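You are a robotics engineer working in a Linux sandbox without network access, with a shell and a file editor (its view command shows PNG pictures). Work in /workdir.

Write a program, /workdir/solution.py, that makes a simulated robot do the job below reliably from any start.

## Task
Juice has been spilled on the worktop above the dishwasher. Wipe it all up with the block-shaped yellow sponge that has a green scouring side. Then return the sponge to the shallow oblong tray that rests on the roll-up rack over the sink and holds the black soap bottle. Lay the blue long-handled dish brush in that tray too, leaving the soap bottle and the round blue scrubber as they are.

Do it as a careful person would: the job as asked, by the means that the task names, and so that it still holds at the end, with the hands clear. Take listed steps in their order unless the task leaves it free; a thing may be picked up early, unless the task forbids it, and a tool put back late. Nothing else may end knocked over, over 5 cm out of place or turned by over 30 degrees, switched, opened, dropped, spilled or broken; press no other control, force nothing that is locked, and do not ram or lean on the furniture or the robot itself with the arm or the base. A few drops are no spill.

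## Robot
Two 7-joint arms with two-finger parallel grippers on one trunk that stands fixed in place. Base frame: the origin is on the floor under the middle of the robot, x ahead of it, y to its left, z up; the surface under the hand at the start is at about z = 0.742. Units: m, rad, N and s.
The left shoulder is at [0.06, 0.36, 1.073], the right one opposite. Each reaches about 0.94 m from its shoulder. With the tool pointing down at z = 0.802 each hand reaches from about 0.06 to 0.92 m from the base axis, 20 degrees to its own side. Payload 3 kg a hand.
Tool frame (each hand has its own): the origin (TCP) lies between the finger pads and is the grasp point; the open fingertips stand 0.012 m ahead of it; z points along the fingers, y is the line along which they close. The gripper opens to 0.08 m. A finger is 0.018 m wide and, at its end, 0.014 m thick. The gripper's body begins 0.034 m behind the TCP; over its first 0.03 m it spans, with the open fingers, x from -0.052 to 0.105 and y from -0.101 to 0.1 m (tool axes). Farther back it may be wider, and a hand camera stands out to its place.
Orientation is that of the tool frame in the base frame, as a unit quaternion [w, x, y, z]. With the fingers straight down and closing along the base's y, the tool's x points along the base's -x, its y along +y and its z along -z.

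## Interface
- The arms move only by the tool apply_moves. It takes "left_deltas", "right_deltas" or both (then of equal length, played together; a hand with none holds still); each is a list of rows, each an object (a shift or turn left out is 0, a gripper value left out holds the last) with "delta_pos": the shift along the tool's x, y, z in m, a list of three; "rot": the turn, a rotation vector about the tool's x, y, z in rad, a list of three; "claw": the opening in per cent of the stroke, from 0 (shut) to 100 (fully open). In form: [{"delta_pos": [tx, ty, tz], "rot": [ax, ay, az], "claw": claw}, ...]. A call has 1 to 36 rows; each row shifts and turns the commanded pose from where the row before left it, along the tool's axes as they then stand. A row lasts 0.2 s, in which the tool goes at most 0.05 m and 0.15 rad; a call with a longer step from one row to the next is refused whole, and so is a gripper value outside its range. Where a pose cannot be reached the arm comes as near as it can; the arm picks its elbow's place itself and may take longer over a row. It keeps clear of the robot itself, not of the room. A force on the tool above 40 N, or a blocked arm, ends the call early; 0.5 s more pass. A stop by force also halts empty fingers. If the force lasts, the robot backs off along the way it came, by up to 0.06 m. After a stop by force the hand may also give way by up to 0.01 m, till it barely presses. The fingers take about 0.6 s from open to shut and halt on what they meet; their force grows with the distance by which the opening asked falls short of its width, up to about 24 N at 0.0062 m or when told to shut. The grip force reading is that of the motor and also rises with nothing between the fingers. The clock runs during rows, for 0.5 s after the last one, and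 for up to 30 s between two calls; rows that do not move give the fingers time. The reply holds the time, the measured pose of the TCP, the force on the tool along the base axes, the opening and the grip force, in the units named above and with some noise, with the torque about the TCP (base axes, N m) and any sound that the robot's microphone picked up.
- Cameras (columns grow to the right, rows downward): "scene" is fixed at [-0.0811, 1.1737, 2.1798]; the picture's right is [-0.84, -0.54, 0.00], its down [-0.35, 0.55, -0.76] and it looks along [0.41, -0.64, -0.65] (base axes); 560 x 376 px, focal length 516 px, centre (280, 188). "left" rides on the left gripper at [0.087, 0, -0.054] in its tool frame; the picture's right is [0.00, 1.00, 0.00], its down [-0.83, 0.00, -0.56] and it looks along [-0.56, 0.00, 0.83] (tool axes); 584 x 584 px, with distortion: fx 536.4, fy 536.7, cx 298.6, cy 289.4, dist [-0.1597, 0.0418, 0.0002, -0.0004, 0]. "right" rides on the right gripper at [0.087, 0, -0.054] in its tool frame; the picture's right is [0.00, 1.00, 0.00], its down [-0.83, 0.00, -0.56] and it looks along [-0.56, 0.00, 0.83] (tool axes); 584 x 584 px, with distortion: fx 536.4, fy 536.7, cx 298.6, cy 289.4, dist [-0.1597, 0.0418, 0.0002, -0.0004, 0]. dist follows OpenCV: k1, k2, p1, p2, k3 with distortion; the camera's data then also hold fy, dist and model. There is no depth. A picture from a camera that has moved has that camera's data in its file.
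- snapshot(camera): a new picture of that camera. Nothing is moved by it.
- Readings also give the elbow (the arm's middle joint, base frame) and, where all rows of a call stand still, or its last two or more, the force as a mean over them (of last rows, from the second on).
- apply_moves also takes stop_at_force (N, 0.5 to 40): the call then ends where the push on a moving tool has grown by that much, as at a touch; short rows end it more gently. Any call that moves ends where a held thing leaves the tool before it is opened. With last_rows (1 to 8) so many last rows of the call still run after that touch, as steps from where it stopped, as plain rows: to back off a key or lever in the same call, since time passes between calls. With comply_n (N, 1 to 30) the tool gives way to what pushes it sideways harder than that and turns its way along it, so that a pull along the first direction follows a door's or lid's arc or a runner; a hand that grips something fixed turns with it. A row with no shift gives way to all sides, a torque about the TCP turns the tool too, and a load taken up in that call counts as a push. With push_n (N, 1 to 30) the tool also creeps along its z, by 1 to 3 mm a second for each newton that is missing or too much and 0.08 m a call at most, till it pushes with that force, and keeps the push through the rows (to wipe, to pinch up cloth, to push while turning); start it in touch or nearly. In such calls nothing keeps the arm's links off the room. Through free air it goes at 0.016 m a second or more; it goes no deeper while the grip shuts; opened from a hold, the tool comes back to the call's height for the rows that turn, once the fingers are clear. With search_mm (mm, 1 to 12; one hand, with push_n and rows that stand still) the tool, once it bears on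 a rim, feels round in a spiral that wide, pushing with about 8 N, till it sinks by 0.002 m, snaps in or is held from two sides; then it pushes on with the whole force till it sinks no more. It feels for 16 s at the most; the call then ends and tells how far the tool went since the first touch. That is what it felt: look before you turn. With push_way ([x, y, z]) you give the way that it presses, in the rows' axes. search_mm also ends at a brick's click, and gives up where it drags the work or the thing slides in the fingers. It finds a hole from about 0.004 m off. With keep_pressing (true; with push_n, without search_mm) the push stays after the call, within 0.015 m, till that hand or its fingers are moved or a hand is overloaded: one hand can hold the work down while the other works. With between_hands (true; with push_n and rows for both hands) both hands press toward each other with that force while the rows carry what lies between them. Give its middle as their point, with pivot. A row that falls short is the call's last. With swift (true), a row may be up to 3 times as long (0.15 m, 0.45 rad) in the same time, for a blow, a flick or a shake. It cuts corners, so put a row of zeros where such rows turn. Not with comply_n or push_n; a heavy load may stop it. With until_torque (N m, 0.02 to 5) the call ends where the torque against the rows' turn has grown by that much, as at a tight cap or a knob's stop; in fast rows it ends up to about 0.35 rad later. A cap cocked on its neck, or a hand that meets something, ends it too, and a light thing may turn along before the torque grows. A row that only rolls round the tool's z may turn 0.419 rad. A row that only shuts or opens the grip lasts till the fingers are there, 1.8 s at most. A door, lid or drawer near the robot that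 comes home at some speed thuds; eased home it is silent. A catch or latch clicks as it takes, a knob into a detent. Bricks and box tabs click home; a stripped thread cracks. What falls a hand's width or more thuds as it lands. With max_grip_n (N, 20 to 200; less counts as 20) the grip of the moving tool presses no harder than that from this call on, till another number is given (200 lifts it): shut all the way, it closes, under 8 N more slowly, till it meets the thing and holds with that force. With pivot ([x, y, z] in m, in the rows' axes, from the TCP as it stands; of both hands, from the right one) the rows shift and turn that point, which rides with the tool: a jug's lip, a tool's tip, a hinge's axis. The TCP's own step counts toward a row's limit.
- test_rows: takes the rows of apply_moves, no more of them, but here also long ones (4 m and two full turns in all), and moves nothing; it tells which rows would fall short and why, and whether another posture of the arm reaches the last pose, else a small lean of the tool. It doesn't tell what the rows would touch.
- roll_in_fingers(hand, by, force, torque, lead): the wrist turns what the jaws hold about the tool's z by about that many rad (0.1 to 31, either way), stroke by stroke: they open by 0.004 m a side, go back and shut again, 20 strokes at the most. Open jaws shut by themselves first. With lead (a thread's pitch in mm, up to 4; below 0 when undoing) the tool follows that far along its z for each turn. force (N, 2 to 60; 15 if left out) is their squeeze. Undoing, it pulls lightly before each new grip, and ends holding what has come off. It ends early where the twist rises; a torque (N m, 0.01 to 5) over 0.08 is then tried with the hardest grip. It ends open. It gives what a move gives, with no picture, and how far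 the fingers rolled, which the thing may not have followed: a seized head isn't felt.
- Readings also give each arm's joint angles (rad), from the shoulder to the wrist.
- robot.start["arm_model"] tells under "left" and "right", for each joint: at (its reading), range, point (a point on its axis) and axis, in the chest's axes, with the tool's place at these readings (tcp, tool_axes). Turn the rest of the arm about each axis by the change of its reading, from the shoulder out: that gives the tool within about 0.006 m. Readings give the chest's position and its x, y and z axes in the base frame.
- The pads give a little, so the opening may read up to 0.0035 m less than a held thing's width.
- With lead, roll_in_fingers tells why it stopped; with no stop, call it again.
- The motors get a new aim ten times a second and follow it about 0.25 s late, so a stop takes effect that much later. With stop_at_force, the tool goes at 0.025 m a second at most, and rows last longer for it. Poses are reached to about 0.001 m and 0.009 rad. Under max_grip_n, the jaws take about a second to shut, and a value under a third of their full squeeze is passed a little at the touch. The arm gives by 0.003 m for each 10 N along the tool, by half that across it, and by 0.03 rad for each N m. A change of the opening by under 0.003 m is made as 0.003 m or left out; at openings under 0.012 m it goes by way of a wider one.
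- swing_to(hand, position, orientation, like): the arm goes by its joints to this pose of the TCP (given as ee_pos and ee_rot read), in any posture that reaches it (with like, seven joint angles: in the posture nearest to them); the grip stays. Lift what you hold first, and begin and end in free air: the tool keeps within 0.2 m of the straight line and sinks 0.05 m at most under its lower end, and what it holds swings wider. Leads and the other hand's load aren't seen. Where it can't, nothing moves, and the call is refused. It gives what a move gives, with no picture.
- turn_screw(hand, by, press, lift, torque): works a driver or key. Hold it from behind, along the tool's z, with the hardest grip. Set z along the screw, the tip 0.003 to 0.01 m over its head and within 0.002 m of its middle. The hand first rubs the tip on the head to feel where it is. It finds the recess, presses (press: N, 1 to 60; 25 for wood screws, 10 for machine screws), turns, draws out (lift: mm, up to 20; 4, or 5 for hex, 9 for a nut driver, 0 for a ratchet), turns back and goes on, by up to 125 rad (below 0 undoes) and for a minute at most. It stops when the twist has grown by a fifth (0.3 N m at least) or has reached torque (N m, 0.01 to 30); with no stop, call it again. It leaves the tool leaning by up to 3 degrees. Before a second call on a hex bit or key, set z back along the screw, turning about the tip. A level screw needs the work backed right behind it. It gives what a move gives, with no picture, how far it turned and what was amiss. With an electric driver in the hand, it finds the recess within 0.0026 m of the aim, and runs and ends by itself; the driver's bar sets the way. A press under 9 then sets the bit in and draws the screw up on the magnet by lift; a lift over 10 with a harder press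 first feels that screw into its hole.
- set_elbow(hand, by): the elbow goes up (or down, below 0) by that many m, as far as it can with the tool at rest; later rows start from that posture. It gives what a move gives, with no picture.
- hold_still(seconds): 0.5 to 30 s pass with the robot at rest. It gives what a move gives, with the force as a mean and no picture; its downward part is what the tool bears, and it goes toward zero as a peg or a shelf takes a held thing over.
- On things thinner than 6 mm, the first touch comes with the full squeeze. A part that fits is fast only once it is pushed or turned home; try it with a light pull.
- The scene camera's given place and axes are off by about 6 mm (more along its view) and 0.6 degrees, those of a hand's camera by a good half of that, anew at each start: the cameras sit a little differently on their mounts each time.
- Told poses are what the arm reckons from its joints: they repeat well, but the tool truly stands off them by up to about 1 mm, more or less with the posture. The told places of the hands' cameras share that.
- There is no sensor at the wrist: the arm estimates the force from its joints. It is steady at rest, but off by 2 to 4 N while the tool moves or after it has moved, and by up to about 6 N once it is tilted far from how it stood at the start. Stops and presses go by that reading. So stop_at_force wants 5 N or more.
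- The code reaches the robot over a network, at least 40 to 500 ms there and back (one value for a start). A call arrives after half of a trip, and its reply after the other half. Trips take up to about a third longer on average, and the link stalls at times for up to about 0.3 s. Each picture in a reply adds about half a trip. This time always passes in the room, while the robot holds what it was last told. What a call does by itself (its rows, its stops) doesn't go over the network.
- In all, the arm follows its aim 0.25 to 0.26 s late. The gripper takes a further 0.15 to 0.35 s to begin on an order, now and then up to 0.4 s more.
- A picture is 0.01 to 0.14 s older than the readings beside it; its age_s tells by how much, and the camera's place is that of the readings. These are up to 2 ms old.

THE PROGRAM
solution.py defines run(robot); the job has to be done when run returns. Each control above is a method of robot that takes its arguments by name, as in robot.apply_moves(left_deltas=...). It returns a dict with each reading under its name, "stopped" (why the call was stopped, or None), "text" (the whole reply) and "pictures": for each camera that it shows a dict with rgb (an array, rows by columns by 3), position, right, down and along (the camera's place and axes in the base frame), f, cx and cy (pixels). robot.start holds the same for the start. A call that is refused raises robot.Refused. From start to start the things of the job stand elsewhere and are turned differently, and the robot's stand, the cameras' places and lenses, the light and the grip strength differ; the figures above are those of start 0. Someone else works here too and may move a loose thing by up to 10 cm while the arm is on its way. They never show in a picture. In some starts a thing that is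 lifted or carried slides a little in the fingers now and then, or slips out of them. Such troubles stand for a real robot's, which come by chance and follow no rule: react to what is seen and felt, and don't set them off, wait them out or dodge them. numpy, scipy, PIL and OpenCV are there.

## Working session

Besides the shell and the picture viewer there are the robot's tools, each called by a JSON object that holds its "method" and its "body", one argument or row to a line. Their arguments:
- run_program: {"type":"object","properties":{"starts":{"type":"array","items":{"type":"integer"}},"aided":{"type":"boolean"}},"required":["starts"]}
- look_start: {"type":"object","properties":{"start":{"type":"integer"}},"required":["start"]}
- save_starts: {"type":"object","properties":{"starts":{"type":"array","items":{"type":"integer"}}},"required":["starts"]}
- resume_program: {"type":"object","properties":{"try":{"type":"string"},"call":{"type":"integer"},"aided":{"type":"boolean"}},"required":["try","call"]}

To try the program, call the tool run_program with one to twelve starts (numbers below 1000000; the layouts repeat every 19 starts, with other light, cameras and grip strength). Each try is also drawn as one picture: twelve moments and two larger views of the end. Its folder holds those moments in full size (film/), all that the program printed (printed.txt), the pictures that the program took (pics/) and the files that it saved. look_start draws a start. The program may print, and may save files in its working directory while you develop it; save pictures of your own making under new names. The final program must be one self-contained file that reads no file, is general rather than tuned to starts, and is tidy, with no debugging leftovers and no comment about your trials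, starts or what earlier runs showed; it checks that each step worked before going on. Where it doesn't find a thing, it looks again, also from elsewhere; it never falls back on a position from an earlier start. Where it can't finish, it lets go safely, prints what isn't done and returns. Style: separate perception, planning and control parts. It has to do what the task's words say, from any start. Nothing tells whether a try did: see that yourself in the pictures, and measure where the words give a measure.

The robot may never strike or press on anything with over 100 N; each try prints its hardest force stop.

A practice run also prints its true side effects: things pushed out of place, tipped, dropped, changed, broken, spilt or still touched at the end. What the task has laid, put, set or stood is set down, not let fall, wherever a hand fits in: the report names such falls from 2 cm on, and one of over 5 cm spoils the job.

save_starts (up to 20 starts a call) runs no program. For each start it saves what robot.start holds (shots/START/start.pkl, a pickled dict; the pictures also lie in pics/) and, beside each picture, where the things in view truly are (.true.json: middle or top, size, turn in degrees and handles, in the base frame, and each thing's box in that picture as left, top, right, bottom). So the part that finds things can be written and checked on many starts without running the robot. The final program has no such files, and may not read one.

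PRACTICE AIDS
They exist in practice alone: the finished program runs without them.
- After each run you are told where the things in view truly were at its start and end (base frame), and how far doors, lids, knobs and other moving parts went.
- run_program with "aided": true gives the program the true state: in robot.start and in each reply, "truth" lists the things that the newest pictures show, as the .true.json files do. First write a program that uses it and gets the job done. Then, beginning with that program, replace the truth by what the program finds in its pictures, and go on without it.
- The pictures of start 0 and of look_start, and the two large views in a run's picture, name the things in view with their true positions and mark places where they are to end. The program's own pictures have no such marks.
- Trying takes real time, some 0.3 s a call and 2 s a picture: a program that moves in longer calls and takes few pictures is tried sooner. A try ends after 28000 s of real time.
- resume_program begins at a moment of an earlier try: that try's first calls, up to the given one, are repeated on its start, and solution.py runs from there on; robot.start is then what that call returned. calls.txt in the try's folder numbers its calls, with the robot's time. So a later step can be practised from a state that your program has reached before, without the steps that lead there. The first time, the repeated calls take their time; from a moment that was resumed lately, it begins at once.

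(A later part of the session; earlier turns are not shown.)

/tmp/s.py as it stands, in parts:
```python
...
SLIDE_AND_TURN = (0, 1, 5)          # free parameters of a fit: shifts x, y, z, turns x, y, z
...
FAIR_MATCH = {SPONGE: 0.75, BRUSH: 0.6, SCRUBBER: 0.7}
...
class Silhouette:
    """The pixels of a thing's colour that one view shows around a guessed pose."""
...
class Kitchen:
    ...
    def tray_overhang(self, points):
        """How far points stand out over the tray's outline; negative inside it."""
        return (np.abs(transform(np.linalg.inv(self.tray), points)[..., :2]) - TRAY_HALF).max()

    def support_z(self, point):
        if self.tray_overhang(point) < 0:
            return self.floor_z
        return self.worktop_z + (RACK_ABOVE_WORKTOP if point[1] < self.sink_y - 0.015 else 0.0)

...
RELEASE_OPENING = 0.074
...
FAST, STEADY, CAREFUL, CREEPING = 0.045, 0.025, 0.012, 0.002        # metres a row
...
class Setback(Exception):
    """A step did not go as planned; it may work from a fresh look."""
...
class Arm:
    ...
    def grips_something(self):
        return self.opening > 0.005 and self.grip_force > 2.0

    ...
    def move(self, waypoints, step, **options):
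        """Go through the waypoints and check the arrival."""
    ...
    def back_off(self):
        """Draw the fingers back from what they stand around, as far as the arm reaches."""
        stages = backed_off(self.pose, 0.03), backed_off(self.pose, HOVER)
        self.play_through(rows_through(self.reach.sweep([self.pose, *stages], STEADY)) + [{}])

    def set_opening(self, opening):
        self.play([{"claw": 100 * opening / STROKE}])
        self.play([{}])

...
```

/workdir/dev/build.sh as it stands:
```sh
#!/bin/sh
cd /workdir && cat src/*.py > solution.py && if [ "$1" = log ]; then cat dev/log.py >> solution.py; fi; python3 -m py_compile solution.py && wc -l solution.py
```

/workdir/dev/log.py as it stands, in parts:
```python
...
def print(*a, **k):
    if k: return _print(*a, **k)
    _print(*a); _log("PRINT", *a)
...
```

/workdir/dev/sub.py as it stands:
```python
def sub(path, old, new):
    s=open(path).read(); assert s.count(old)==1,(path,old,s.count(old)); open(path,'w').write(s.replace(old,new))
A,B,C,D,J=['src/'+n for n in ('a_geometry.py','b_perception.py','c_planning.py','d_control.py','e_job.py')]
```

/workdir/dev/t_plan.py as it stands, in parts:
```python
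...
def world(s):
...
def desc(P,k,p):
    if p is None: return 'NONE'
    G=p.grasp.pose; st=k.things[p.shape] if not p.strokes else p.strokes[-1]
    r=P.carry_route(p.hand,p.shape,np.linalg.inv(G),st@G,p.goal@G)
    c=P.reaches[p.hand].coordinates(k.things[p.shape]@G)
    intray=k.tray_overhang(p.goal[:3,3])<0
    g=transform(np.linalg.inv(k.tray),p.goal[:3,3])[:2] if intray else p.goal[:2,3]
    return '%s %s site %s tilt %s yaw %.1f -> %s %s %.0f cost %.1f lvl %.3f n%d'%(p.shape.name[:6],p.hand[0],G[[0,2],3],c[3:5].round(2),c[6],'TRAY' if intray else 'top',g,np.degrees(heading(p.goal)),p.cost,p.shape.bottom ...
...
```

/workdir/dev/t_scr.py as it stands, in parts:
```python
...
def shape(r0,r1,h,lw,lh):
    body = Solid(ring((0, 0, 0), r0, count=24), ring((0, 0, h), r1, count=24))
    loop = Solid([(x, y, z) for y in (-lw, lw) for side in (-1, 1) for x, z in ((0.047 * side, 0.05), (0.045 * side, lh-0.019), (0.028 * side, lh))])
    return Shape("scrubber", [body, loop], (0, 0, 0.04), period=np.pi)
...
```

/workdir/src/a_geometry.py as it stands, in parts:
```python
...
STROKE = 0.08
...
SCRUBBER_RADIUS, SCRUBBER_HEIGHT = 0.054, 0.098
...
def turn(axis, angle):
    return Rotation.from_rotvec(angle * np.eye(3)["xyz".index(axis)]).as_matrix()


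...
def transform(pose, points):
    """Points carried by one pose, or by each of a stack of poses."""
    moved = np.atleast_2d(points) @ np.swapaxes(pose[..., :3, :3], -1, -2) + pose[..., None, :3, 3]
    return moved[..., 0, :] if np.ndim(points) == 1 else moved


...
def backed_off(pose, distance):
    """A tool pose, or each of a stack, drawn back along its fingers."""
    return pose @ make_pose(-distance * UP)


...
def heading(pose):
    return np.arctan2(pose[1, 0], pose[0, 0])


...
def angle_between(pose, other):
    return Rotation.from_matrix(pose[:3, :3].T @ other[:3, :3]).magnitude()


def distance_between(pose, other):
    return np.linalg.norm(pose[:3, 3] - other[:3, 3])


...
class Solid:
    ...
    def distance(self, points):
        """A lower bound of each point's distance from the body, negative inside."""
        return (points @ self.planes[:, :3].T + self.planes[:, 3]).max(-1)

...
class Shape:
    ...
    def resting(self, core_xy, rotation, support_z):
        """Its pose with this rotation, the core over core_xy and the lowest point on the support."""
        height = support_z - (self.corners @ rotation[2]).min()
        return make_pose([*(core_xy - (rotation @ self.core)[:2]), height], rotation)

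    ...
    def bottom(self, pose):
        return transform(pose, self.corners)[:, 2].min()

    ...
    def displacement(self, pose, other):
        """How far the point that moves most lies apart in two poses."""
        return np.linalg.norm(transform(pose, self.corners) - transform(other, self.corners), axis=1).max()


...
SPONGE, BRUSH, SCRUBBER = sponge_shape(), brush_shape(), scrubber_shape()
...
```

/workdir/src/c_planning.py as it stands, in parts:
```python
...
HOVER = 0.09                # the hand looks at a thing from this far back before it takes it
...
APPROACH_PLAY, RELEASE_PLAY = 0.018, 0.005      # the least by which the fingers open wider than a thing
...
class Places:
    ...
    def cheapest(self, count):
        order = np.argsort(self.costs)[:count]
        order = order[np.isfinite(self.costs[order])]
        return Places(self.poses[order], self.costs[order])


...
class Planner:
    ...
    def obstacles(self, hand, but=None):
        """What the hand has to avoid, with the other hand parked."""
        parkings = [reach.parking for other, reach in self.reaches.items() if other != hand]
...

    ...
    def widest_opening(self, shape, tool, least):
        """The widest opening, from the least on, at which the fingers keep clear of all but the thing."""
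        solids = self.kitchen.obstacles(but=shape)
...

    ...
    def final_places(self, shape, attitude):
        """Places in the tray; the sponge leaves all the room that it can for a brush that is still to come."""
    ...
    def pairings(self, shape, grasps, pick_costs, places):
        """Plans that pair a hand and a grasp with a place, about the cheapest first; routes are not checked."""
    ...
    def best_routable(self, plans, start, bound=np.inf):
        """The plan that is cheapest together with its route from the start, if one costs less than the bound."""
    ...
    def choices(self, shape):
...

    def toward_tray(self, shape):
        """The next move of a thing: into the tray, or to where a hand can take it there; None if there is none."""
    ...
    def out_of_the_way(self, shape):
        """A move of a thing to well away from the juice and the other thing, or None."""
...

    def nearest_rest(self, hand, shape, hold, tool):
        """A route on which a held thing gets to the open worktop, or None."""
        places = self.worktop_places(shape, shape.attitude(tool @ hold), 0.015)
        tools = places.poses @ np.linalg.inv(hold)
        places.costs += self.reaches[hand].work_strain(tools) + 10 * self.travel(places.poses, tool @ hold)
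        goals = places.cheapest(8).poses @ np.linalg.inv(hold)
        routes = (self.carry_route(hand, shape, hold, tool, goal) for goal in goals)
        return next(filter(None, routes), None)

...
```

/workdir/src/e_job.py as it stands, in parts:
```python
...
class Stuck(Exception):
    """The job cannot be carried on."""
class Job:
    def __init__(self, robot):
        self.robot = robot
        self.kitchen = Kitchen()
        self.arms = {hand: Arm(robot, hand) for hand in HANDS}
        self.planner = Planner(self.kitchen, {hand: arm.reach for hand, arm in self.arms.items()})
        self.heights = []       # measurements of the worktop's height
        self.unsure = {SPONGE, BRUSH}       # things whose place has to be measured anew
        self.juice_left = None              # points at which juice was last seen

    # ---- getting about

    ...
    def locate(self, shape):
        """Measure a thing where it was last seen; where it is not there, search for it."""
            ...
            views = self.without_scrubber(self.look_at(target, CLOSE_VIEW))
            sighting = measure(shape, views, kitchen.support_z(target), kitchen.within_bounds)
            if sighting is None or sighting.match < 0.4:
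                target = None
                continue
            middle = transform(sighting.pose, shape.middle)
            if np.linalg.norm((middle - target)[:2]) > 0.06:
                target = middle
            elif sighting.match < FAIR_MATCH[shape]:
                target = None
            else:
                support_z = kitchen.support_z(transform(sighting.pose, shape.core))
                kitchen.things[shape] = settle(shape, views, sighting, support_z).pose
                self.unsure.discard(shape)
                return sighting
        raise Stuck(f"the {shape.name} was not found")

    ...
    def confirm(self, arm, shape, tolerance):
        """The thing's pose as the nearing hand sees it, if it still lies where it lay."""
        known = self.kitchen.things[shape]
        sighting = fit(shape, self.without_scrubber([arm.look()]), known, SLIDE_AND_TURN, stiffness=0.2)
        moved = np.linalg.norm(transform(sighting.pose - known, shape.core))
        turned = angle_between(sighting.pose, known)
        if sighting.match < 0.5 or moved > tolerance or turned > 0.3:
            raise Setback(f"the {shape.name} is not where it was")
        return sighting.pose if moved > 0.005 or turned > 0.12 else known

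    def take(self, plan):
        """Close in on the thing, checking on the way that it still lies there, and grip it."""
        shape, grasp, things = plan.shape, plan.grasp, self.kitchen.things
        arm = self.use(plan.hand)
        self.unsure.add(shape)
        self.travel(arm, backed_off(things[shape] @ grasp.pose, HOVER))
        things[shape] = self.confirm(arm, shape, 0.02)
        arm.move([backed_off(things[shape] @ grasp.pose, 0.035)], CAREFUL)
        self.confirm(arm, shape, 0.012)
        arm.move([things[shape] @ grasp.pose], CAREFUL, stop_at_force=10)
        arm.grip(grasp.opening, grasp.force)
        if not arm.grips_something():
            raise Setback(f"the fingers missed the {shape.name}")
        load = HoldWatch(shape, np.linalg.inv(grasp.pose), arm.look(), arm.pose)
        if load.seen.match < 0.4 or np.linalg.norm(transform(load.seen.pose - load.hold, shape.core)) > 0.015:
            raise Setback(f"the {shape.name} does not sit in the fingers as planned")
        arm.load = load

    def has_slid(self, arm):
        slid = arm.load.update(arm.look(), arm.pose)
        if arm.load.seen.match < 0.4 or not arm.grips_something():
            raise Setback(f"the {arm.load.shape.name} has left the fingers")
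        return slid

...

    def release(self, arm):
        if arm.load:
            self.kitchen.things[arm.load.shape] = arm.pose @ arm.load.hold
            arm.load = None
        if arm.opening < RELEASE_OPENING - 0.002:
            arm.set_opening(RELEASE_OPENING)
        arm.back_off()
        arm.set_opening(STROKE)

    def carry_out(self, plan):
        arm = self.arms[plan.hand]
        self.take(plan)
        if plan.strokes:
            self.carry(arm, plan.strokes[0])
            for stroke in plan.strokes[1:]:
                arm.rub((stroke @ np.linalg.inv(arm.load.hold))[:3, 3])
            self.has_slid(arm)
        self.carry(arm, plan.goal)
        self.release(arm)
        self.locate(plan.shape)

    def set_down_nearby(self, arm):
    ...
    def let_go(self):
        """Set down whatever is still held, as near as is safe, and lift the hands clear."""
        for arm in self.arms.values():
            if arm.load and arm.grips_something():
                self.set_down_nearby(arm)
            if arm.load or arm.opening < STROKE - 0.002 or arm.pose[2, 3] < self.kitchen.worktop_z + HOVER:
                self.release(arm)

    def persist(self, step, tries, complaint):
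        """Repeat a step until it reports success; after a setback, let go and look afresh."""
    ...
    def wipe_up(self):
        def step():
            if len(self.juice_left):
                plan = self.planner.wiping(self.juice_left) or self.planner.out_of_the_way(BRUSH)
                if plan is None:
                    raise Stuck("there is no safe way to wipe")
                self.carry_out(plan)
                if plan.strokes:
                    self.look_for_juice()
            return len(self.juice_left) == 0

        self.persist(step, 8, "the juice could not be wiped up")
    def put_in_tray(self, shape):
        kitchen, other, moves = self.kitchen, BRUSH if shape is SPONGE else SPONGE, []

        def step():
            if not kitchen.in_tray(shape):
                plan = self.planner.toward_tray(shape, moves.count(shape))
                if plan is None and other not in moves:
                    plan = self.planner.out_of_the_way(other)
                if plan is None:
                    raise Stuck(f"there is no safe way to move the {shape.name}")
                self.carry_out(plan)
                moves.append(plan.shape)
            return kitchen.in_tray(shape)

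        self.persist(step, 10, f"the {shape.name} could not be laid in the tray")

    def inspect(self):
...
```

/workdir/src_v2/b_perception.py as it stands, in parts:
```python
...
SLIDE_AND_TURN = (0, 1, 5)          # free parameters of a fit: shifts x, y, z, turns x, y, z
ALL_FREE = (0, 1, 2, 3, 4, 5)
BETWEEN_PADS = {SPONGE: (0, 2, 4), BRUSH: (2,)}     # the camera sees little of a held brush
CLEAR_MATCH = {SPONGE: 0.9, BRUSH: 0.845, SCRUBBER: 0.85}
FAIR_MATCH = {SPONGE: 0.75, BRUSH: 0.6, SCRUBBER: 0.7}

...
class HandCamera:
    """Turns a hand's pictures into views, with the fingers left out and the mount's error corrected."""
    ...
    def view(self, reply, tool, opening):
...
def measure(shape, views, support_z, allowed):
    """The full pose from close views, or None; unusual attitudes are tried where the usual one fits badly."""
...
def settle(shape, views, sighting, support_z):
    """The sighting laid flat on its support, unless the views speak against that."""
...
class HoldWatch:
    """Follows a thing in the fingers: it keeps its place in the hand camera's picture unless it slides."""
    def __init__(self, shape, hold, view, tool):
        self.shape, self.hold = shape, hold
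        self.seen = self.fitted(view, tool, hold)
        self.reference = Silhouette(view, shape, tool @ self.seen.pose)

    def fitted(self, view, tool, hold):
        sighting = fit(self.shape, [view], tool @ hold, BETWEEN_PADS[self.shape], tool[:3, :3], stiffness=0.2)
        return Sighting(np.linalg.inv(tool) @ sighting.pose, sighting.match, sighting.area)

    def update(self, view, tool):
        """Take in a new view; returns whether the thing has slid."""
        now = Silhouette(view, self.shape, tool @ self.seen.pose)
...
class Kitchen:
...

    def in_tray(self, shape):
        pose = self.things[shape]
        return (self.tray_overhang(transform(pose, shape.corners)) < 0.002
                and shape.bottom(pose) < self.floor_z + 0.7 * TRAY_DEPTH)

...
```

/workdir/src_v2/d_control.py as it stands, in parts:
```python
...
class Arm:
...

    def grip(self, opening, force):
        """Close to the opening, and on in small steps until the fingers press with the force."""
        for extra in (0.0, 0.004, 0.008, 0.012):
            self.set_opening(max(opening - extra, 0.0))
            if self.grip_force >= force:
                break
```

```bash
cd /workdir && cat > dev/t_hold2.py <<'EOF'
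import sys,pickle,re,glob,os
exec(open('src/a_geometry.py').read()+open('src/b_perception.py').read())
np.set_printoptions(precision=1,suppress=True)
def load(run,n):
    pic,tool,op,errs,hand,tr=pickle.load(open(f'{run}/v{n:02d}.pkl','rb')); c=HandCamera(hand); c.errors=list(errs)
    return c.view({'pictures':{hand:pic}},tool,op),tool,op,tr
def episodes(run):
    L=open(run+'/log.txt').read().split('\n'); looks=[]; last=None; cur=None; out=[]
    for l in L:
        m=re.search(r'look . v(\d+)',l)
        if m:
            looks.append(int(m[1]))
            if cur is not None: cur[2].append(int(m[1]))
        m=re.search(r'settle dish brush m \S+ at \[(.*?)\] yaw (\S+) tilt (\S+) bottom (\S+)',l)
        if m: last=(looks[-2:],float(m[4]))
        if 'PLAN' in l:
            cur=None
            if 'dish brush' in l: cur=(last[0],last[1],[]); out.append(cur)
        if 'trying again' in l: cur=None
    return out
cache='out/hold_eps.pkl'
if not os.path.exists(cache):
    eps=[]
    for run in sorted(glob.glob('runs/015_*')+glob.glob('runs/016_*')):
        for ns,z,vs in episodes(run):
            held=[n for n in vs if pickle.load(open(f'{run}/v{n:02d}.pkl','rb'))[2]<0.07]
            if len(held)<2: continue
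            views=[load(run,n)[0] for n in ns]
            s=measure(BRUSH,views,z,lambda p:True)
            if s is None: continue
            s=settle(BRUSH,views,s,z); eps.append((run,s.pose,held))
    pickle.dump(eps,open(cache,'wb'))
eps=pickle.load(open(cache,'rb'))
for free in eval(sys.argv[1]):
    BETWEEN_PADS[BRUSH]=free; print('FREE',free)
    for run,pose,held in eps:
        w=None; o=''
        for n in held:
            v,tool,op,tr=load(run,n)
            if w is None:
                w=HoldWatch(BRUSH,np.linalg.inv(tool)@pose,v,tool); o+='v%d m%.2f d%.0f a%.0f |'%(n,w.seen.match,1e3*np.linalg.norm(transform(w.seen.pose-w.hold,BRUSH.core)),np.degrees(angle_between(w.seen.pose,w.hold)))
            else:
                h=w.hold; s=w.seen; r=w.update(v,tool)
                o+=' .' if w.seen is s else ' [v%d %s m%.2f d%.0f a%.0f]'%(n,r,w.seen.match,1e3*BRUSH.displacement(h,w.hold),np.degrees(angle_between(h,w.hold)))
        print(run[5:],'tilt %.0f'%np.degrees(np.arccos(min(1,pose[2,2]))),o)
EOF
time python3 dev/t_hold2.py "[(2,),(2,4),(0,2,4)]"
```

```text
FREE (2,)
015_start172 tilt 0 v36 m0.91 d1 a0 | . . . .
015_start174 tilt 0 v41 m0.92 d4 a0 | . . .
015_start174 tilt 0 v49 m0.91 d2 a0 | .
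015_start174 tilt 0 v55 m0.92 d2 a0 | . . . . .
015_start179 tilt 0 v36 m0.90 d1 a0 | . . . .
015_start180 tilt 0 v36 m0.91 d2 a0 | . . . .
015_start183 tilt 0 v36 m0.84 d0 a0 | . . [v39 False m0.90 d1 a0] . . .
015_start185 tilt 0 v37 m0.58 d11 a0 | . . [v40 True m0.59 d6 a0] . [v42 False m0.57 d2 a0]
015_start187 tilt 0 v37 m0.92 d1 a0 | . . . . .
015_start188 tilt 0 v35 m0.92 d1 a0 | . . . . .
016_start190 tilt 0 v36 m0.91 d3 a0 | . . . . .
016_start191 tilt 0 v36 m0.91 d2 a0 | . . . .
016_start192 tilt 0 v46 m0.94 d5 a0 | . [v48 False m0.90 d0 a0] . .
016_start194 tilt 0 v37 m0.92 d4 a0 | . . . [v41 False m0.85 d3 a0] .
016_start195 tilt 0 v36 m0.92 d2 a0 | .
016_start195 tilt 93 v44 m0.90 d0 a0 | . . . . .
016_start196 tilt 0 v36 m0.89 d3 a0 | . . .
016_start196 tilt 0 v44 m0.89 d6 a0 | . . . .
016_start197 tilt 0 v41 m0.57 d7 a0 | .
016_start197 tilt 93 v47 m0.71 d4 a0 | . . .
016_start197 tilt 93 v55 m0.71 d4 a0 | . . .
016_start197 tilt 93 v63 m0.70 d6 a0 | . . .
016_start197 tilt 93 v71 m0.71 d4 a0 | . . .
016_start197 tilt 93 v79 m0.70 d7 a0 | [v80 False m0.70 d0 a0] . .
016_start197 tilt 93 v92 m0.72 d2 a0 | . . .
016_start197 tilt 93 v100 m0.71 d3 a0 | . . .
016_start198 tilt 0 v36 m0.91 d4 a0 | . . . . .
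016_start199 tilt 0 v40 m0.91 d3 a0 | . . . .
016_start203 tilt 0 v36 m0.86 d2 a0 | . . . . .
016_start208 tilt 0 v36 m0.76 d10 a0 | .
016_start208 tilt 93 v44 m0.77 d1 a0 | .
016_start208 tilt 154 v50 m0.79 d1 a0 | . [v52 False m0.90 d1 a0] [v53 False m0.92 d0 a0]
016_start208 tilt 154 v58 m0.77 d3 a0 | [v59 False m0.48 d0 a0] . [v61 True m0.26 d30 a0]
FREE (2, 4)
015_start172 tilt 0 v36 m0.89 d3 a11 | . . . .
015_start174 tilt 0 v41 m0.93 d3 a14 | . . .
015_start174 tilt 0 v49 m0.91 d2 a4 | .
015_start174 tilt 0 v55 m0.94 d0 a17 | . . . . .
015_start179 tilt 0 v36 m0.92 d2 a21 | . . . .
015_start180 tilt 0 v36 m0.93 d0 a14 | . . . .
015_start183 tilt 0 v36 m0.85 d1 a11 | . . [v39 True m0.90 d32 a12] . . .
015_start185 tilt 0 v37 m0.62 d6 a2 | . . [v40 True m0.56 d43 a11] . .
015_start187 tilt 0 v37 m0.94 d3 a19 | . . . . .
015_start188 tilt 0 v35 m0.92 d2 a9 | . . . . .
016_start190 tilt 0 v36 m0.94 d4 a15 | . . . . .
016_start191 tilt 0 v36 m0.91 d4 a9 | . . . .
016_start192 tilt 0 v46 m0.94 d4 a3 | . [v48 True m0.93 d54 a17] . .
016_start194 tilt 0 v37 m0.92 d4 a3 | . . . [v41 True m0.88 d49 a15] .
016_start195 tilt 0 v36 m0.95 d2 a15 | .
016_start195 tilt 93 v44 m0.90 d0 a2 | . . . . .
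016_start196 tilt 0 v36 m0.84 d7 a8 | . . .
016_start196 tilt 0 v44 m0.92 d5 a24 | . . . .
016_start197 tilt 0 v41 m0.56 d7 a5 | .
016_start197 tilt 93 v47 m0.71 d2 a3 | . . .
016_start197 tilt 93 v55 m0.70 d1 a4 | . . .
016_start197 tilt 93 v63 m0.71 d1 a4 | . . .
016_start197 tilt 93 v71 m0.71 d1 a3 | . . .
016_start197 tilt 93 v79 m0.70 d2 a5 | [v80 True m0.71 d5 a2] . .
016_start197 tilt 93 v92 m0.72 d2 a0 | . . .
016_start197 tilt 93 v100 m0.71 d1 a2 | . . .
016_start198 tilt 0 v36 m0.93 d4 a16 | . . . . .
016_start199 tilt 0 v40 m0.90 d5 a5 | . . . .
016_start203 tilt 0 v36 m0.88 d0 a12 | . . . . .
016_start208 tilt 0 v36 m0.76 d11 a4 | .
016_start208 tilt 93 v44 m0.81 d9 a5 | .
016_start208 tilt 154 v50 m0.80 d2 a69 | . [v52 True m0.91 d5 a2] [v53 False m0.93 d2 a1]
016_start208 tilt 154 v58 m0.77 d2 a2 | [v59 True m0.48 d26 a10] . [v61 True m0.26 d58 a12]
FREE (0, 2, 4)
015_start172 tilt 0 v36 m0.90 d3 a12 | . . . .
015_start174 tilt 0 v41 m0.93 d3 a14 | . . .
015_start174 tilt 0 v49 m0.92 d2 a2 | .
015_start174 tilt 0 v55 m0.94 d2 a18 | . . . . .
015_start179 tilt 0 v36 m0.92 d2 a23 | . . . .
015_start180 tilt 0 v36 m0.94 d2 a16 | . . . .
015_start183 tilt 0 v36 m0.83 d11 a29 | . . [v39 True m0.89 d50 a17] . . .
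015_start185 tilt 0 v37 m0.61 d10 a3 | . . [v40 True m0.54 d94 a23] . .
015_start187 tilt 0 v37 m0.94 d15 a7 | . . . . .
015_start188 tilt 0 v35 m0.92 d1 a8 | . . . . .
016_start190 tilt 0 v36 m0.97 d10 a6 | . . . . .
016_start191 tilt 0 v36 m0.92 d3 a10 | . . . .
016_start192 tilt 0 v46 m0.94 d5 a10 | . [v48 True m0.93 d35 a11] . .
016_start194 tilt 0 v37 m0.92 d4 a6 | . . . [v41 True m0.87 d38 a10] .
016_start195 tilt 0 v36 m0.94 d2 a17 | .
016_start195 tilt 93 v44 m0.90 d1 a2 | . . . . .
016_start196 tilt 0 v36 m0.96 d5 a11 | . . .
016_start196 tilt 0 v44 m0.94 d4 a0 | . . . .
016_start197 tilt 0 v41 m0.53 d15 a2 | .
016_start197 tilt 93 v47 m0.71 d4 a1 | . . .
016_start197 tilt 93 v55 m0.70 d3 a1 | . . .
016_start197 tilt 93 v63 m0.71 d4 a0 | . . .
016_start197 tilt 93 v71 m0.71 d2 a2 | . . .
016_start197 tilt 93 v79 m0.71 d5 a0 | [v80 True m0.71 d5 a1] . .
016_start197 tilt 93 v92 m0.72 d3 a1 | . . .
016_start197 tilt 93 v100 m0.71 d3 a1 | . . .
016_start198 tilt 0 v36 m0.93 d4 a16 | . . . . .
016_start199 tilt 0 v40 m0.96 d4 a6 | . . . .
016_start203 tilt 0 v36 m0.89 d3 a11 | . . . . .
016_start208 tilt 0 v36 m0.76 d7 a9 | .
016_start208 tilt 93 v44 m0.82 d7 a5 | .
016_start208 tilt 154 v50 m0.64 d73 a43 | [v51 True m0.59 d6 a2] [v52 True m0.88 d48 a11] [v53 False m0.86 d0 a0]
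016_start208 tilt 154 v58 m0.76 d5 a3 | [v59 True m0.50 d57 a2] [v60 True m0.52 d7 a3] [v61 True m0.62 d137 a34]
real	1m54.084s
user	1m54.408s
sys	0m1.448s
```

```bash
cd /workdir && grep -h "measure dish brush" runs/01[356]_*/log.txt | awk '{print $6}' | sort | uniq -c | tr '\n' ';'; echo; grep "measure dish brush m 0.[0-7]" runs/01[356]_*/log.txt | cut -c1-170; echo; grep -h "measure sponge" runs/01[356]_*/log.txt | awk '{print $5}' | sort | uniq -c | tr '\n' ';'; echo; grep -h "measure scrubber" runs/01[356]_*/log.txt | awk '{print $5}' | sort | uniq -c | tr '\n' ';'
```

```text
      1 0.64;      2 0.66;      5 0.67;      1 0.68;      1 0.76;      1 0.81;      5 0.82;      3 0.84;     13 0.85;     10 0.86;     15 0.87;     30 0.88;      6 0.89;      1 0.91;
runs/013_start145/log.txt:  41.8   measure dish brush m 0.67 at [ 0.806 -0.036  0.95 ] yaw -101 tilt 8 bottom 0.9182 ERR [  48.6 -124.9   12.9] yaw -65.0
runs/013_start145/log.txt:  72.3   measure dish brush m 0.67 at [ 0.806 -0.036  0.95 ] yaw -112 tilt 8 bottom 0.9183 ERR [  34.5 -120.7   12.1] yaw -75.6
runs/013_start145/log.txt: 101.7   measure dish brush m 0.67 at [ 0.806 -0.036  0.949] yaw -100 tilt 11 bottom 0.9162 ERR [  50.3 -125.3   16.8] yaw -64.0
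runs/013_start145/log.txt: 130.9   measure dish brush m 0.66 at [ 0.806 -0.036  0.95 ] yaw -102 tilt 9 bottom 0.9181 ERR [  47.2 -124.7   13.5] yaw -66.1
runs/013_start145/log.txt: 160.5   measure dish brush m 0.67 at [ 0.806 -0.037  0.949] yaw -99 tilt 14 bottom 0.9148 ERR [  53.1 -126.2   18.9] yaw -62.6
runs/013_start145/log.txt: 190.2   measure dish brush m 0.67 at [ 0.807 -0.037  0.949] yaw -99 tilt 13 bottom 0.9148 ERR [  52.8 -126.4   18.1] yaw -62.9
runs/013_start145/log.txt: 220.6   measure dish brush m 0.66 at [ 0.805 -0.036  0.95 ] yaw -101 tilt 9 bottom 0.9179 ERR [  48.2 -124.8   14.5] yaw -65.2
runs/016_start208/log.txt: 167.9   measure dish brush m 0.76 at [0.555 0.263 0.936] yaw 5 tilt 93 bottom 0.9088 ERR [ 6.5  3.  -5.2] yaw -5.2
runs/016_start208/log.txt: 296.0   measure dish brush m 0.68 at [ 0.779 -0.232  0.947] yaw 8 tilt 174 bottom 0.9186 ERR [421.8 -69.1  13.2] yaw -26.7
runs/016_start208/log.txt: 306.7   measure dish brush m 0.64 at [ 0.766 -0.236  0.958] yaw 24 tilt 72 bottom 0.8755 ERR [392.9 -49.3 -11.8] yaw -11.4

      1 0.91;      2 0.94;      3 0.95;      2 0.96;      6 0.97;     63 0.98;     22 0.99;
      1 0.75;      1 0.76;      1 0.80;      1 0.81;      1 0.84;      1 0.86;      1 0.88;      3 0.91;      1 0.92;      3 0.94;      8 0.95;     27 0.96;
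```

```bash
cd /workdir && python3 - <<'EOF'
exec(open('dev/sub.py').read())
# perception
sub(B,'FAIR_MATCH = {SPONGE: 0.75, BRUSH: 0.6, SCRUBBER: 0.7}','FAIR_MATCH = {SPONGE: 0.75, BRUSH: 0.72, SCRUBBER: 0.7}')
sub(B,'''ALL_FREE = (0, 1, 2, 3, 4, 5)
BETWEEN_PADS = {SPONGE: (0, 2, 4), BRUSH: (2,)}     # the camera sees little of a held brush
''','''ALL_FREE = (0, 1, 2, 3, 4, 5)
UNDER_HAND = {SPONGE: SLIDE_AND_TURN, BRUSH: (0, 1)}    # from so near, the camera sees little of the brush
BETWEEN_PADS = {SPONGE: (0, 2, 4), BRUSH: (2,)}
''')
sub(B,'''        self.reference = Silhouette(view, shape, tool @ self.seen.pose)

    def fitted(''','''        self.reference = Silhouette(view, shape, tool @ self.seen.pose)
        self.least_match = max(self.seen.match - 0.17, 0.4)

    @property
    def lost_track(self):
        return self.seen.match < self.least_match

    def fitted(''')
sub(B,'''    def in_tray(self, shape):
        pose = self.things[shape]
        return (self.tray_overhang(transform(pose, shape.corners)) < 0.002
''','''    def has_room_for(self, shape, pose):
        """Whether a thing could be there: neither in the scrubber nor sunk into the worktop."""
        from_scrubber = np.linalg.norm(transform(pose, shape.core)[:2] - self.scrubber[:2, 3])
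        return from_scrubber > SCRUBBER_RADIUS + 0.01 and shape.bottom(pose) > self.worktop_z - 0.02

    def in_tray(self, shape):
        pose = self.things.get(shape)
        return (pose is not None and self.tray_overhang(transform(pose, shape.corners)) < 0.001
''')
# control
sub(D,'''    def grip(self, opening, force):''','''    def open_to(self, opening):
        if abs(self.opening - opening) > 0.002:
            self.set_opening(opening)

    def grip(self, opening, force):''')
open(D,'a').write('\n\n')
# job
sub(J,'''        self.juice_left = None              # points at which juice was last seen
''','''        self.juice_left = None              # points at which juice was last seen
        self.underway = None                # the plan whose thing the fingers stand around or hold
''')
sub(J,'''            elif sighting.match < FAIR_MATCH[shape]:
''','''            elif sighting.match < FAIR_MATCH[shape] or not kitchen.has_room_for(shape, sighting.pose):
''')
sub(J,'''known, SLIDE_AND_TURN, stiffness=0.2)''','''known, UNDER_HAND[shape], stiffness=0.2)''')
sub(J,'''        arm.move([backed_off(things[shape] @ grasp.pose, 0.035)], CAREFUL)
        self.confirm(arm, shape, 0.012)
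        arm.move([things[shape] @ grasp.pose], CAREFUL, stop_at_force=10)
''','''        tool, self.underway = things[shape] @ grasp.pose, plan
        arm.open_to(self.planner.widest_opening(shape, tool, grasp.width + APPROACH_PLAY))
        arm.move([backed_off(tool, 0.035)], CAREFUL)
        self.confirm(arm, shape, 0.012)
        arm.move([tool], CAREFUL, stop_at_force=10)
''')
sub(J,'''        if load.seen.match < 0.4 or np''','''        if load.lost_track or np''')
sub(J,'''        if arm.load.seen.match < 0.4 or not arm.grips_something():
            raise Setback(f"the {arm.load.shape.name} has left the fingers")''','''        if arm.load.lost_track or not arm.grips_something():
            raise Setback(f"the {arm.load.shape.name} no longer sits in the fingers as it did")''')
sub(J,'''    def release(self, arm):
        if arm.load:
            self.kitchen.things[arm.load.shape] = arm.pose @ arm.load.hold
            arm.load = None
        if arm.opening < RELEASE_OPENING - 0.002:
            arm.set_opening(RELEASE_OPENING)
        arm.back_off()
        arm.set_opening(STROKE)
''','''    def release(self):
        """Open the fingers as wide as there is room for, and draw them back."""
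        plan, arm = self.underway, self.arms[self.underway.hand]
        if arm.load:
            self.kitchen.things[plan.shape] = arm.pose @ arm.load.hold
            arm.load = None
        arm.open_to(self.planner.widest_opening(plan.shape, arm.pose, plan.grasp.width + RELEASE_PLAY))
        arm.back_off()
        arm.open_to(STROKE)
        self.underway = None
''')
sub(J,'''        self.release(arm)
        self.locate(plan.shape)''','''        self.release()
        self.locate(plan.shape)''')
sub(J,'''        """Set down whatever is still held, as near as is safe, and lift the hands clear."""
        for arm in self.arms.values():
            if arm.load and arm.grips_something():
                self.set_down_nearby(arm)
            if arm.load or arm.opening < STROKE - 0.002 or arm.pose[2, 3] < self.kitchen.worktop_z + HOVER:
                self.release(arm)
''','''        """Set down whatever is still held, as near as is safe, and lift the hand clear."""
        if self.underway:
            arm = self.arms[self.underway.hand]
            if arm.load and arm.grips_something():
                self.set_down_nearby(arm)
            self.release()
''')
sub(J,'''        kitchen, other, moves = self.kitchen, BRUSH if shape is SPONGE else SPONGE, []

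        def step():
            if not kitchen.in_tray(shape):
                plan = self.planner.toward_tray(shape, moves.count(shape))
                if plan is None and other not in moves:
                    plan = self.planner.out_of_the_way(other)
                if plan is None:
                    raise Stuck(f"there is no safe way to move the {shape.name}")
                self.carry_out(plan)
                moves.append(plan.shape)
            return kitchen.in_tray(shape)

        self.persist(step, 10, f"the {shape.name} could not be laid in the tray")
''','''        def step():
            if not self.kitchen.in_tray(shape):
                plan = self.planner.toward_tray(shape) or self.planner.making_room(shape)
                if plan is None:
                    raise Stuck(f"there is no safe way to move the {shape.name}")
                self.carry_out(plan)
            return self.kitchen.in_tray(shape)

        self.persist(step, 16, f"the {shape.name} could not be laid in the tray")
''')
sub(C,'''    def nearest_rest(self''','''    def making_room(self, shape):
        """A move of the other thing that is worth making for a thing that has no way into the tray, or None."""
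        plan = self.out_of_the_way(BRUSH) if shape is SPONGE else self.toward_tray(SPONGE)
        if plan is None or self.kitchen.in_tray(plan.shape) and shape is BRUSH and not self.kitchen.holds(plan.goal):
            return None
        return plan if distance_between(plan.goal, self.kitchen.things[plan.shape]) > 0.006 else None

    def nearest_rest(self''')
EOF
```

```text
(no output)
```

```bash
cd /workdir && python3 - <<'EOF'
exec(open('dev/sub.py').read())
sub(C,'''        """A move of the other thing that is worth making for a thing that has no way into the tray, or None."""
        plan = self.out_of_the_way(BRUSH) if shape is SPONGE else self.toward_tray(SPONGE)
        if plan is None or self.kitchen.in_tray(plan.shape) and shape is BRUSH and not self.kitchen.holds(plan.goal):
            return None
        return plan if distance_between(plan.goal, self.kitchen.things[plan.shape]) > 0.006 else None
''','''        """For a thing that has no way into the tray, a move of the other one that may open one, or None."""
        if shape is SPONGE:
            plan = self.out_of_the_way(BRUSH)
        else:
            pose, _, grasps, picks, finals = self.choices(SPONGE)
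            plan = self.best_routable(self.pairings(SPONGE, grasps, picks, finals), pose)
        return plan if plan and distance_between(plan.goal, self.kitchen.things[plan.shape]) > 0.006 else None
''')
EOF
cat > dev/t_mc.py <<'EOF'
# post-slip brush poses: python3 dev/t_mc.py seed n region
import sys
exec(open('dev/t_plan.py').read().split("if __name__")[0])
seed,n,region=int(sys.argv[1]),int(sys.argv[2]),sys.argv[3]
rng=np.random.default_rng(seed); W={}
for i in range(n):
    s=int(rng.integers(19)); k,P,off=world(s)
    k.things[SPONGE]=k.tray@SPONGE.resting(np.array([-0.117,0.03]),np.eye(3),0.0)
    k.things[SPONGE]=P.final_places(SPONGE,np.eye(3)).cheapest(1).poses[0]
    a=int(rng.integers(5))
    while True:
        if region=='top': xy=np.array([k.front_x+rng.uniform(0.03,0.35),k.sink_y+rng.uniform(0.03,0.45)])
        if region=='rack': xy=np.array([k.front_x+rng.uniform(0.05,0.16),k.sink_y+rng.uniform(-0.25,0.0)])
        z=k.support_z(np.array([*xy,0.0]))
        pose=BRUSH.resting(xy,turn('z',rng.uniform(-np.pi,np.pi))@BRUSH.attitudes[a],z)
        pts=transform(pose,BRUSH.skin)
        if min(o.distance(pts).min() for o in k.obstacles(but=BRUSH)[1:] if o is not None)>-0.001 and pts[:,0].min()>k.front_x-0.1: break
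    k.things[BRUSH]=pose; out=[]; ok=False; t0=time.time()
    for j in range(5):
        p=P.toward_tray(BRUSH)
        if p is None: out.append('NONE'); break
        out.append(desc(P,k,p)[7:]); k.things[BRUSH]=p.goal
        if k.in_tray(BRUSH): ok=True; break
    print('OK ' if ok else 'BAD','L%d a%d'%(s,a),'from front %.2f sink %.2f yaw %.0f'%(xy[0]-k.front_x,xy[1]-k.sink_y,np.degrees(heading(pose))),'%.0fs'%(time.time()-t0),'legs',len(out),'costs',[o.split('cost ')[-1].split()[0] for o in out],'w',[o.split(' w')[-1] for o in out],flush=True)
    if not ok and len(sys.argv)>4: print('\n'.join('      '+o for o in out))
EOF
(timeout 560 python3 dev/t_mc.py 1 30 top v > out/mc1.txt 2>&1 & timeout 560 python3 dev/t_mc.py 2 30 rack v > out/mc2.txt 2>&1; wait); cat out/mc1.txt out/mc2.txt
```

```text
OK  L8 a2 from front 0.33 sink 0.09 yaw 162 6s legs 1 costs ['5.7'] w ['0.048']
OK  L4 a1 from front 0.17 sink 0.38 yaw -33 5s legs 1 costs ['3.3'] w ['0.048']
OK  L12 a2 from front 0.04 sink 0.35 yaw 14 6s legs 1 costs ['4.7'] w ['0.048']
OK  L15 a1 from front 0.28 sink 0.16 yaw -17 4s legs 2 costs ['8.0', '3.9'] w ['0.059', '0.048']
OK  L18 a0 from front 0.27 sink 0.15 yaw -5 2s legs 1 costs ['1.6'] w ['0.048']
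OK  L2 a4 from front 0.34 sink 0.33 yaw 15 6s legs 1 costs ['2.8'] w ['0.048']
OK  L17 a1 from front 0.08 sink 0.44 yaw 6 7s legs 2 costs ['6.2', '3.7'] w ['0.059', '0.048']
OK  L5 a0 from front 0.23 sink 0.36 yaw 41 2s legs 1 costs ['2.1'] w ['0.048']
OK  L14 a4 from front 0.04 sink 0.25 yaw -15 5s legs 1 costs ['3.0'] w ['0.048']
OK  L6 a0 from front 0.24 sink 0.39 yaw 33 4s legs 2 costs ['3.5', '1.3'] w ['0.048', '0.048']
OK  L15 a1 from front 0.30 sink 0.24 yaw 4 4s legs 2 costs ['7.6', '3.9'] w ['0.059', '0.048']
OK  L18 a3 from front 0.08 sink 0.37 yaw 66 4s legs 1 costs ['4.8'] w ['0.048']
OK  L14 a3 from front 0.09 sink 0.37 yaw -111 8s legs 2 costs ['6.1', '3.2'] w ['0.048', '0.048']
OK  L9 a0 from front 0.30 sink 0.39 yaw 136 5s legs 2 costs ['3.6', '1.2'] w ['0.048', '0.048']
OK  L5 a2 from front 0.12 sink 0.03 yaw 52 7s legs 1 costs ['4.5'] w ['0.048']
OK  L4 a3 from front 0.30 sink 0.15 yaw -103 5s legs 1 costs ['2.9'] w ['0.048']
OK  L13 a3 from front 0.29 sink 0.43 yaw -126 9s legs 2 costs ['6.2', '3.3'] w ['0.048', '0.048']
OK  L0 a2 from front 0.32 sink 0.21 yaw 32 11s legs 2 costs ['6.4', '4.5'] w ['0.059', '0.048']
OK  L16 a0 from front 0.25 sink 0.42 yaw 118 5s legs 2 costs ['3.6', '1.3'] w ['0.048', '0.048']
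OK  L8 a4 from front 0.24 sink 0.13 yaw 97 5s legs 1 costs ['2.8'] w ['0.048']
OK  L16 a1 from front 0.30 sink 0.06 yaw 117 4s legs 1 costs ['3.8'] w ['0.048']
OK  L8 a0 from front 0.15 sink 0.16 yaw 69 3s legs 1 costs ['1.4'] w ['0.048']
OK  L14 a0 from front 0.16 sink 0.07 yaw 48 2s legs 1 costs ['1.2'] w ['0.048']
OK  L14 a1 from front 0.26 sink 0.30 yaw -25 9s legs 2 costs ['6.2', '3.8'] w ['0.059', '0.048']
OK  L16 a4 from front 0.23 sink 0.37 yaw -57 5s legs 1 costs ['4.5'] w ['0.048']
OK  L18 a2 from front 0.09 sink 0.45 yaw -92 8s legs 2 costs ['6.4', '4.2'] w ['0.048', '0.048']
OK  L2 a1 from front 0.05 sink 0.14 yaw 95 3s legs 1 costs ['3.0'] w ['0.048']
OK  L3 a3 from front 0.07 sink 0.19 yaw -28 2s legs 1 costs ['3.2'] w ['0.048']
OK  L9 a3 from front 0.18 sink 0.28 yaw 122 4s legs 2 costs ['6.0', '3.2'] w ['0.048', '0.048']
OK  L13 a3 from front 0.15 sink 0.22 yaw -48 2s legs 1 costs ['3.3'] w ['0.048']
OK  L15 a1 from front 0.08 sink -0.05 yaw -147 2s legs 1 costs ['3.9'] w ['0.048']
OK  L6 a3 from front 0.13 sink -0.20 yaw -160 4s legs 2 costs ['10.1', '3.2'] w ['0.015', '0.048']
OK  L10 a1 from front 0.12 sink -0.11 yaw -126 5s legs 1 costs ['4.7'] w ['0.048']
OK  L14 a2 from front 0.06 sink -0.22 yaw -107 7s legs 1 costs ['4.0'] w ['0.048']
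OK  L8 a4 from front 0.12 sink -0.04 yaw 52 4s legs 1 costs ['2.6'] w ['0.048']
OK  L8 a2 from front 0.11 sink -0.10 yaw 130 6s legs 1 costs ['4.3'] w ['0.048']
OK  L4 a2 from front 0.11 sink -0.20 yaw -144 7s legs 1 costs ['3.4'] w ['0.048']
OK  L9 a0 from front 0.13 sink -0.14 yaw 143 3s legs 1 costs ['1.4'] w ['0.048']
OK  L6 a4 from front 0.13 sink -0.15 yaw -109 2s legs 1 costs ['4.3'] w ['0.048']
OK  L18 a0 from front 0.07 sink -0.10 yaw -139 3s legs 1 costs ['1.8'] w ['0.048']
OK  L1 a0 from front 0.14 sink -0.23 yaw -18 2s legs 1 costs ['1.0'] w ['0.048']
OK  L10 a2 from front 0.12 sink -0.12 yaw 157 14s legs 2 costs ['5.6', '3.4'] w ['0.059', '0.048']
OK  L15 a3 from front 0.11 sink -0.24 yaw -73 2s legs 1 costs ['3.0'] w ['0.048']
OK  L9 a4 from front 0.14 sink -0.25 yaw -73 5s legs 1 costs ['3.3'] w ['0.048']
OK  L9 a0 from front 0.06 sink -0.15 yaw -48 2s legs 1 costs ['1.2'] w ['0.048']
OK  L14 a2 from front 0.05 sink -0.21 yaw -104 7s legs 1 costs ['4.0'] w ['0.048']
OK  L14 a2 from front 0.08 sink -0.10 yaw -77 7s legs 1 costs ['4.0'] w ['0.048']
OK  L12 a4 from front 0.11 sink -0.06 yaw -157 5s legs 1 costs ['5.0'] w ['0.048']
OK  L15 a0 from front 0.10 sink -0.08 yaw 145 2s legs 1 costs ['1.5'] w ['0.048']
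OK  L17 a4 from front 0.14 sink -0.24 yaw 172 4s legs 1 costs ['4.2'] w ['0.048']
OK  L15 a3 from front 0.09 sink -0.14 yaw 110 2s legs 1 costs ['3.3'] w ['0.048']
OK  L16 a4 from front 0.05 sink -0.03 yaw 21 4s legs 1 costs ['3.5'] w ['0.048']
OK  L2 a3 from front 0.07 sink -0.11 yaw -76 4s legs 1 costs ['2.6'] w ['0.048']
OK  L9 a0 from front 0.05 sink -0.02 yaw 62 2s legs 1 costs ['1.2'] w ['0.048']
OK  L9 a1 from front 0.08 sink -0.13 yaw 115 4s legs 1 costs ['3.5'] w ['0.048']
OK  L10 a0 from front 0.12 sink -0.16 yaw 71 2s legs 1 costs ['1.2'] w ['0.048']
OK  L11 a0 from front 0.10 sink -0.10 yaw 46 2s legs 1 costs ['1.2'] w ['0.048']
OK  L7 a3 from front 0.09 sink -0.11 yaw 166 3s legs 1 costs ['4.6'] w ['0.048']
OK  L16 a3 from front 0.08 sink -0.14 yaw -74 3s legs 1 costs ['3.0'] w ['0.048']
OK  L16 a3 from front 0.12 sink -0.13 yaw 149 7s legs 2 costs ['9.1', '3.2'] w ['0.015', '0.048']
```

```bash
cd /workdir && dev/build.sh log
```

```text
1758 solution.py
```

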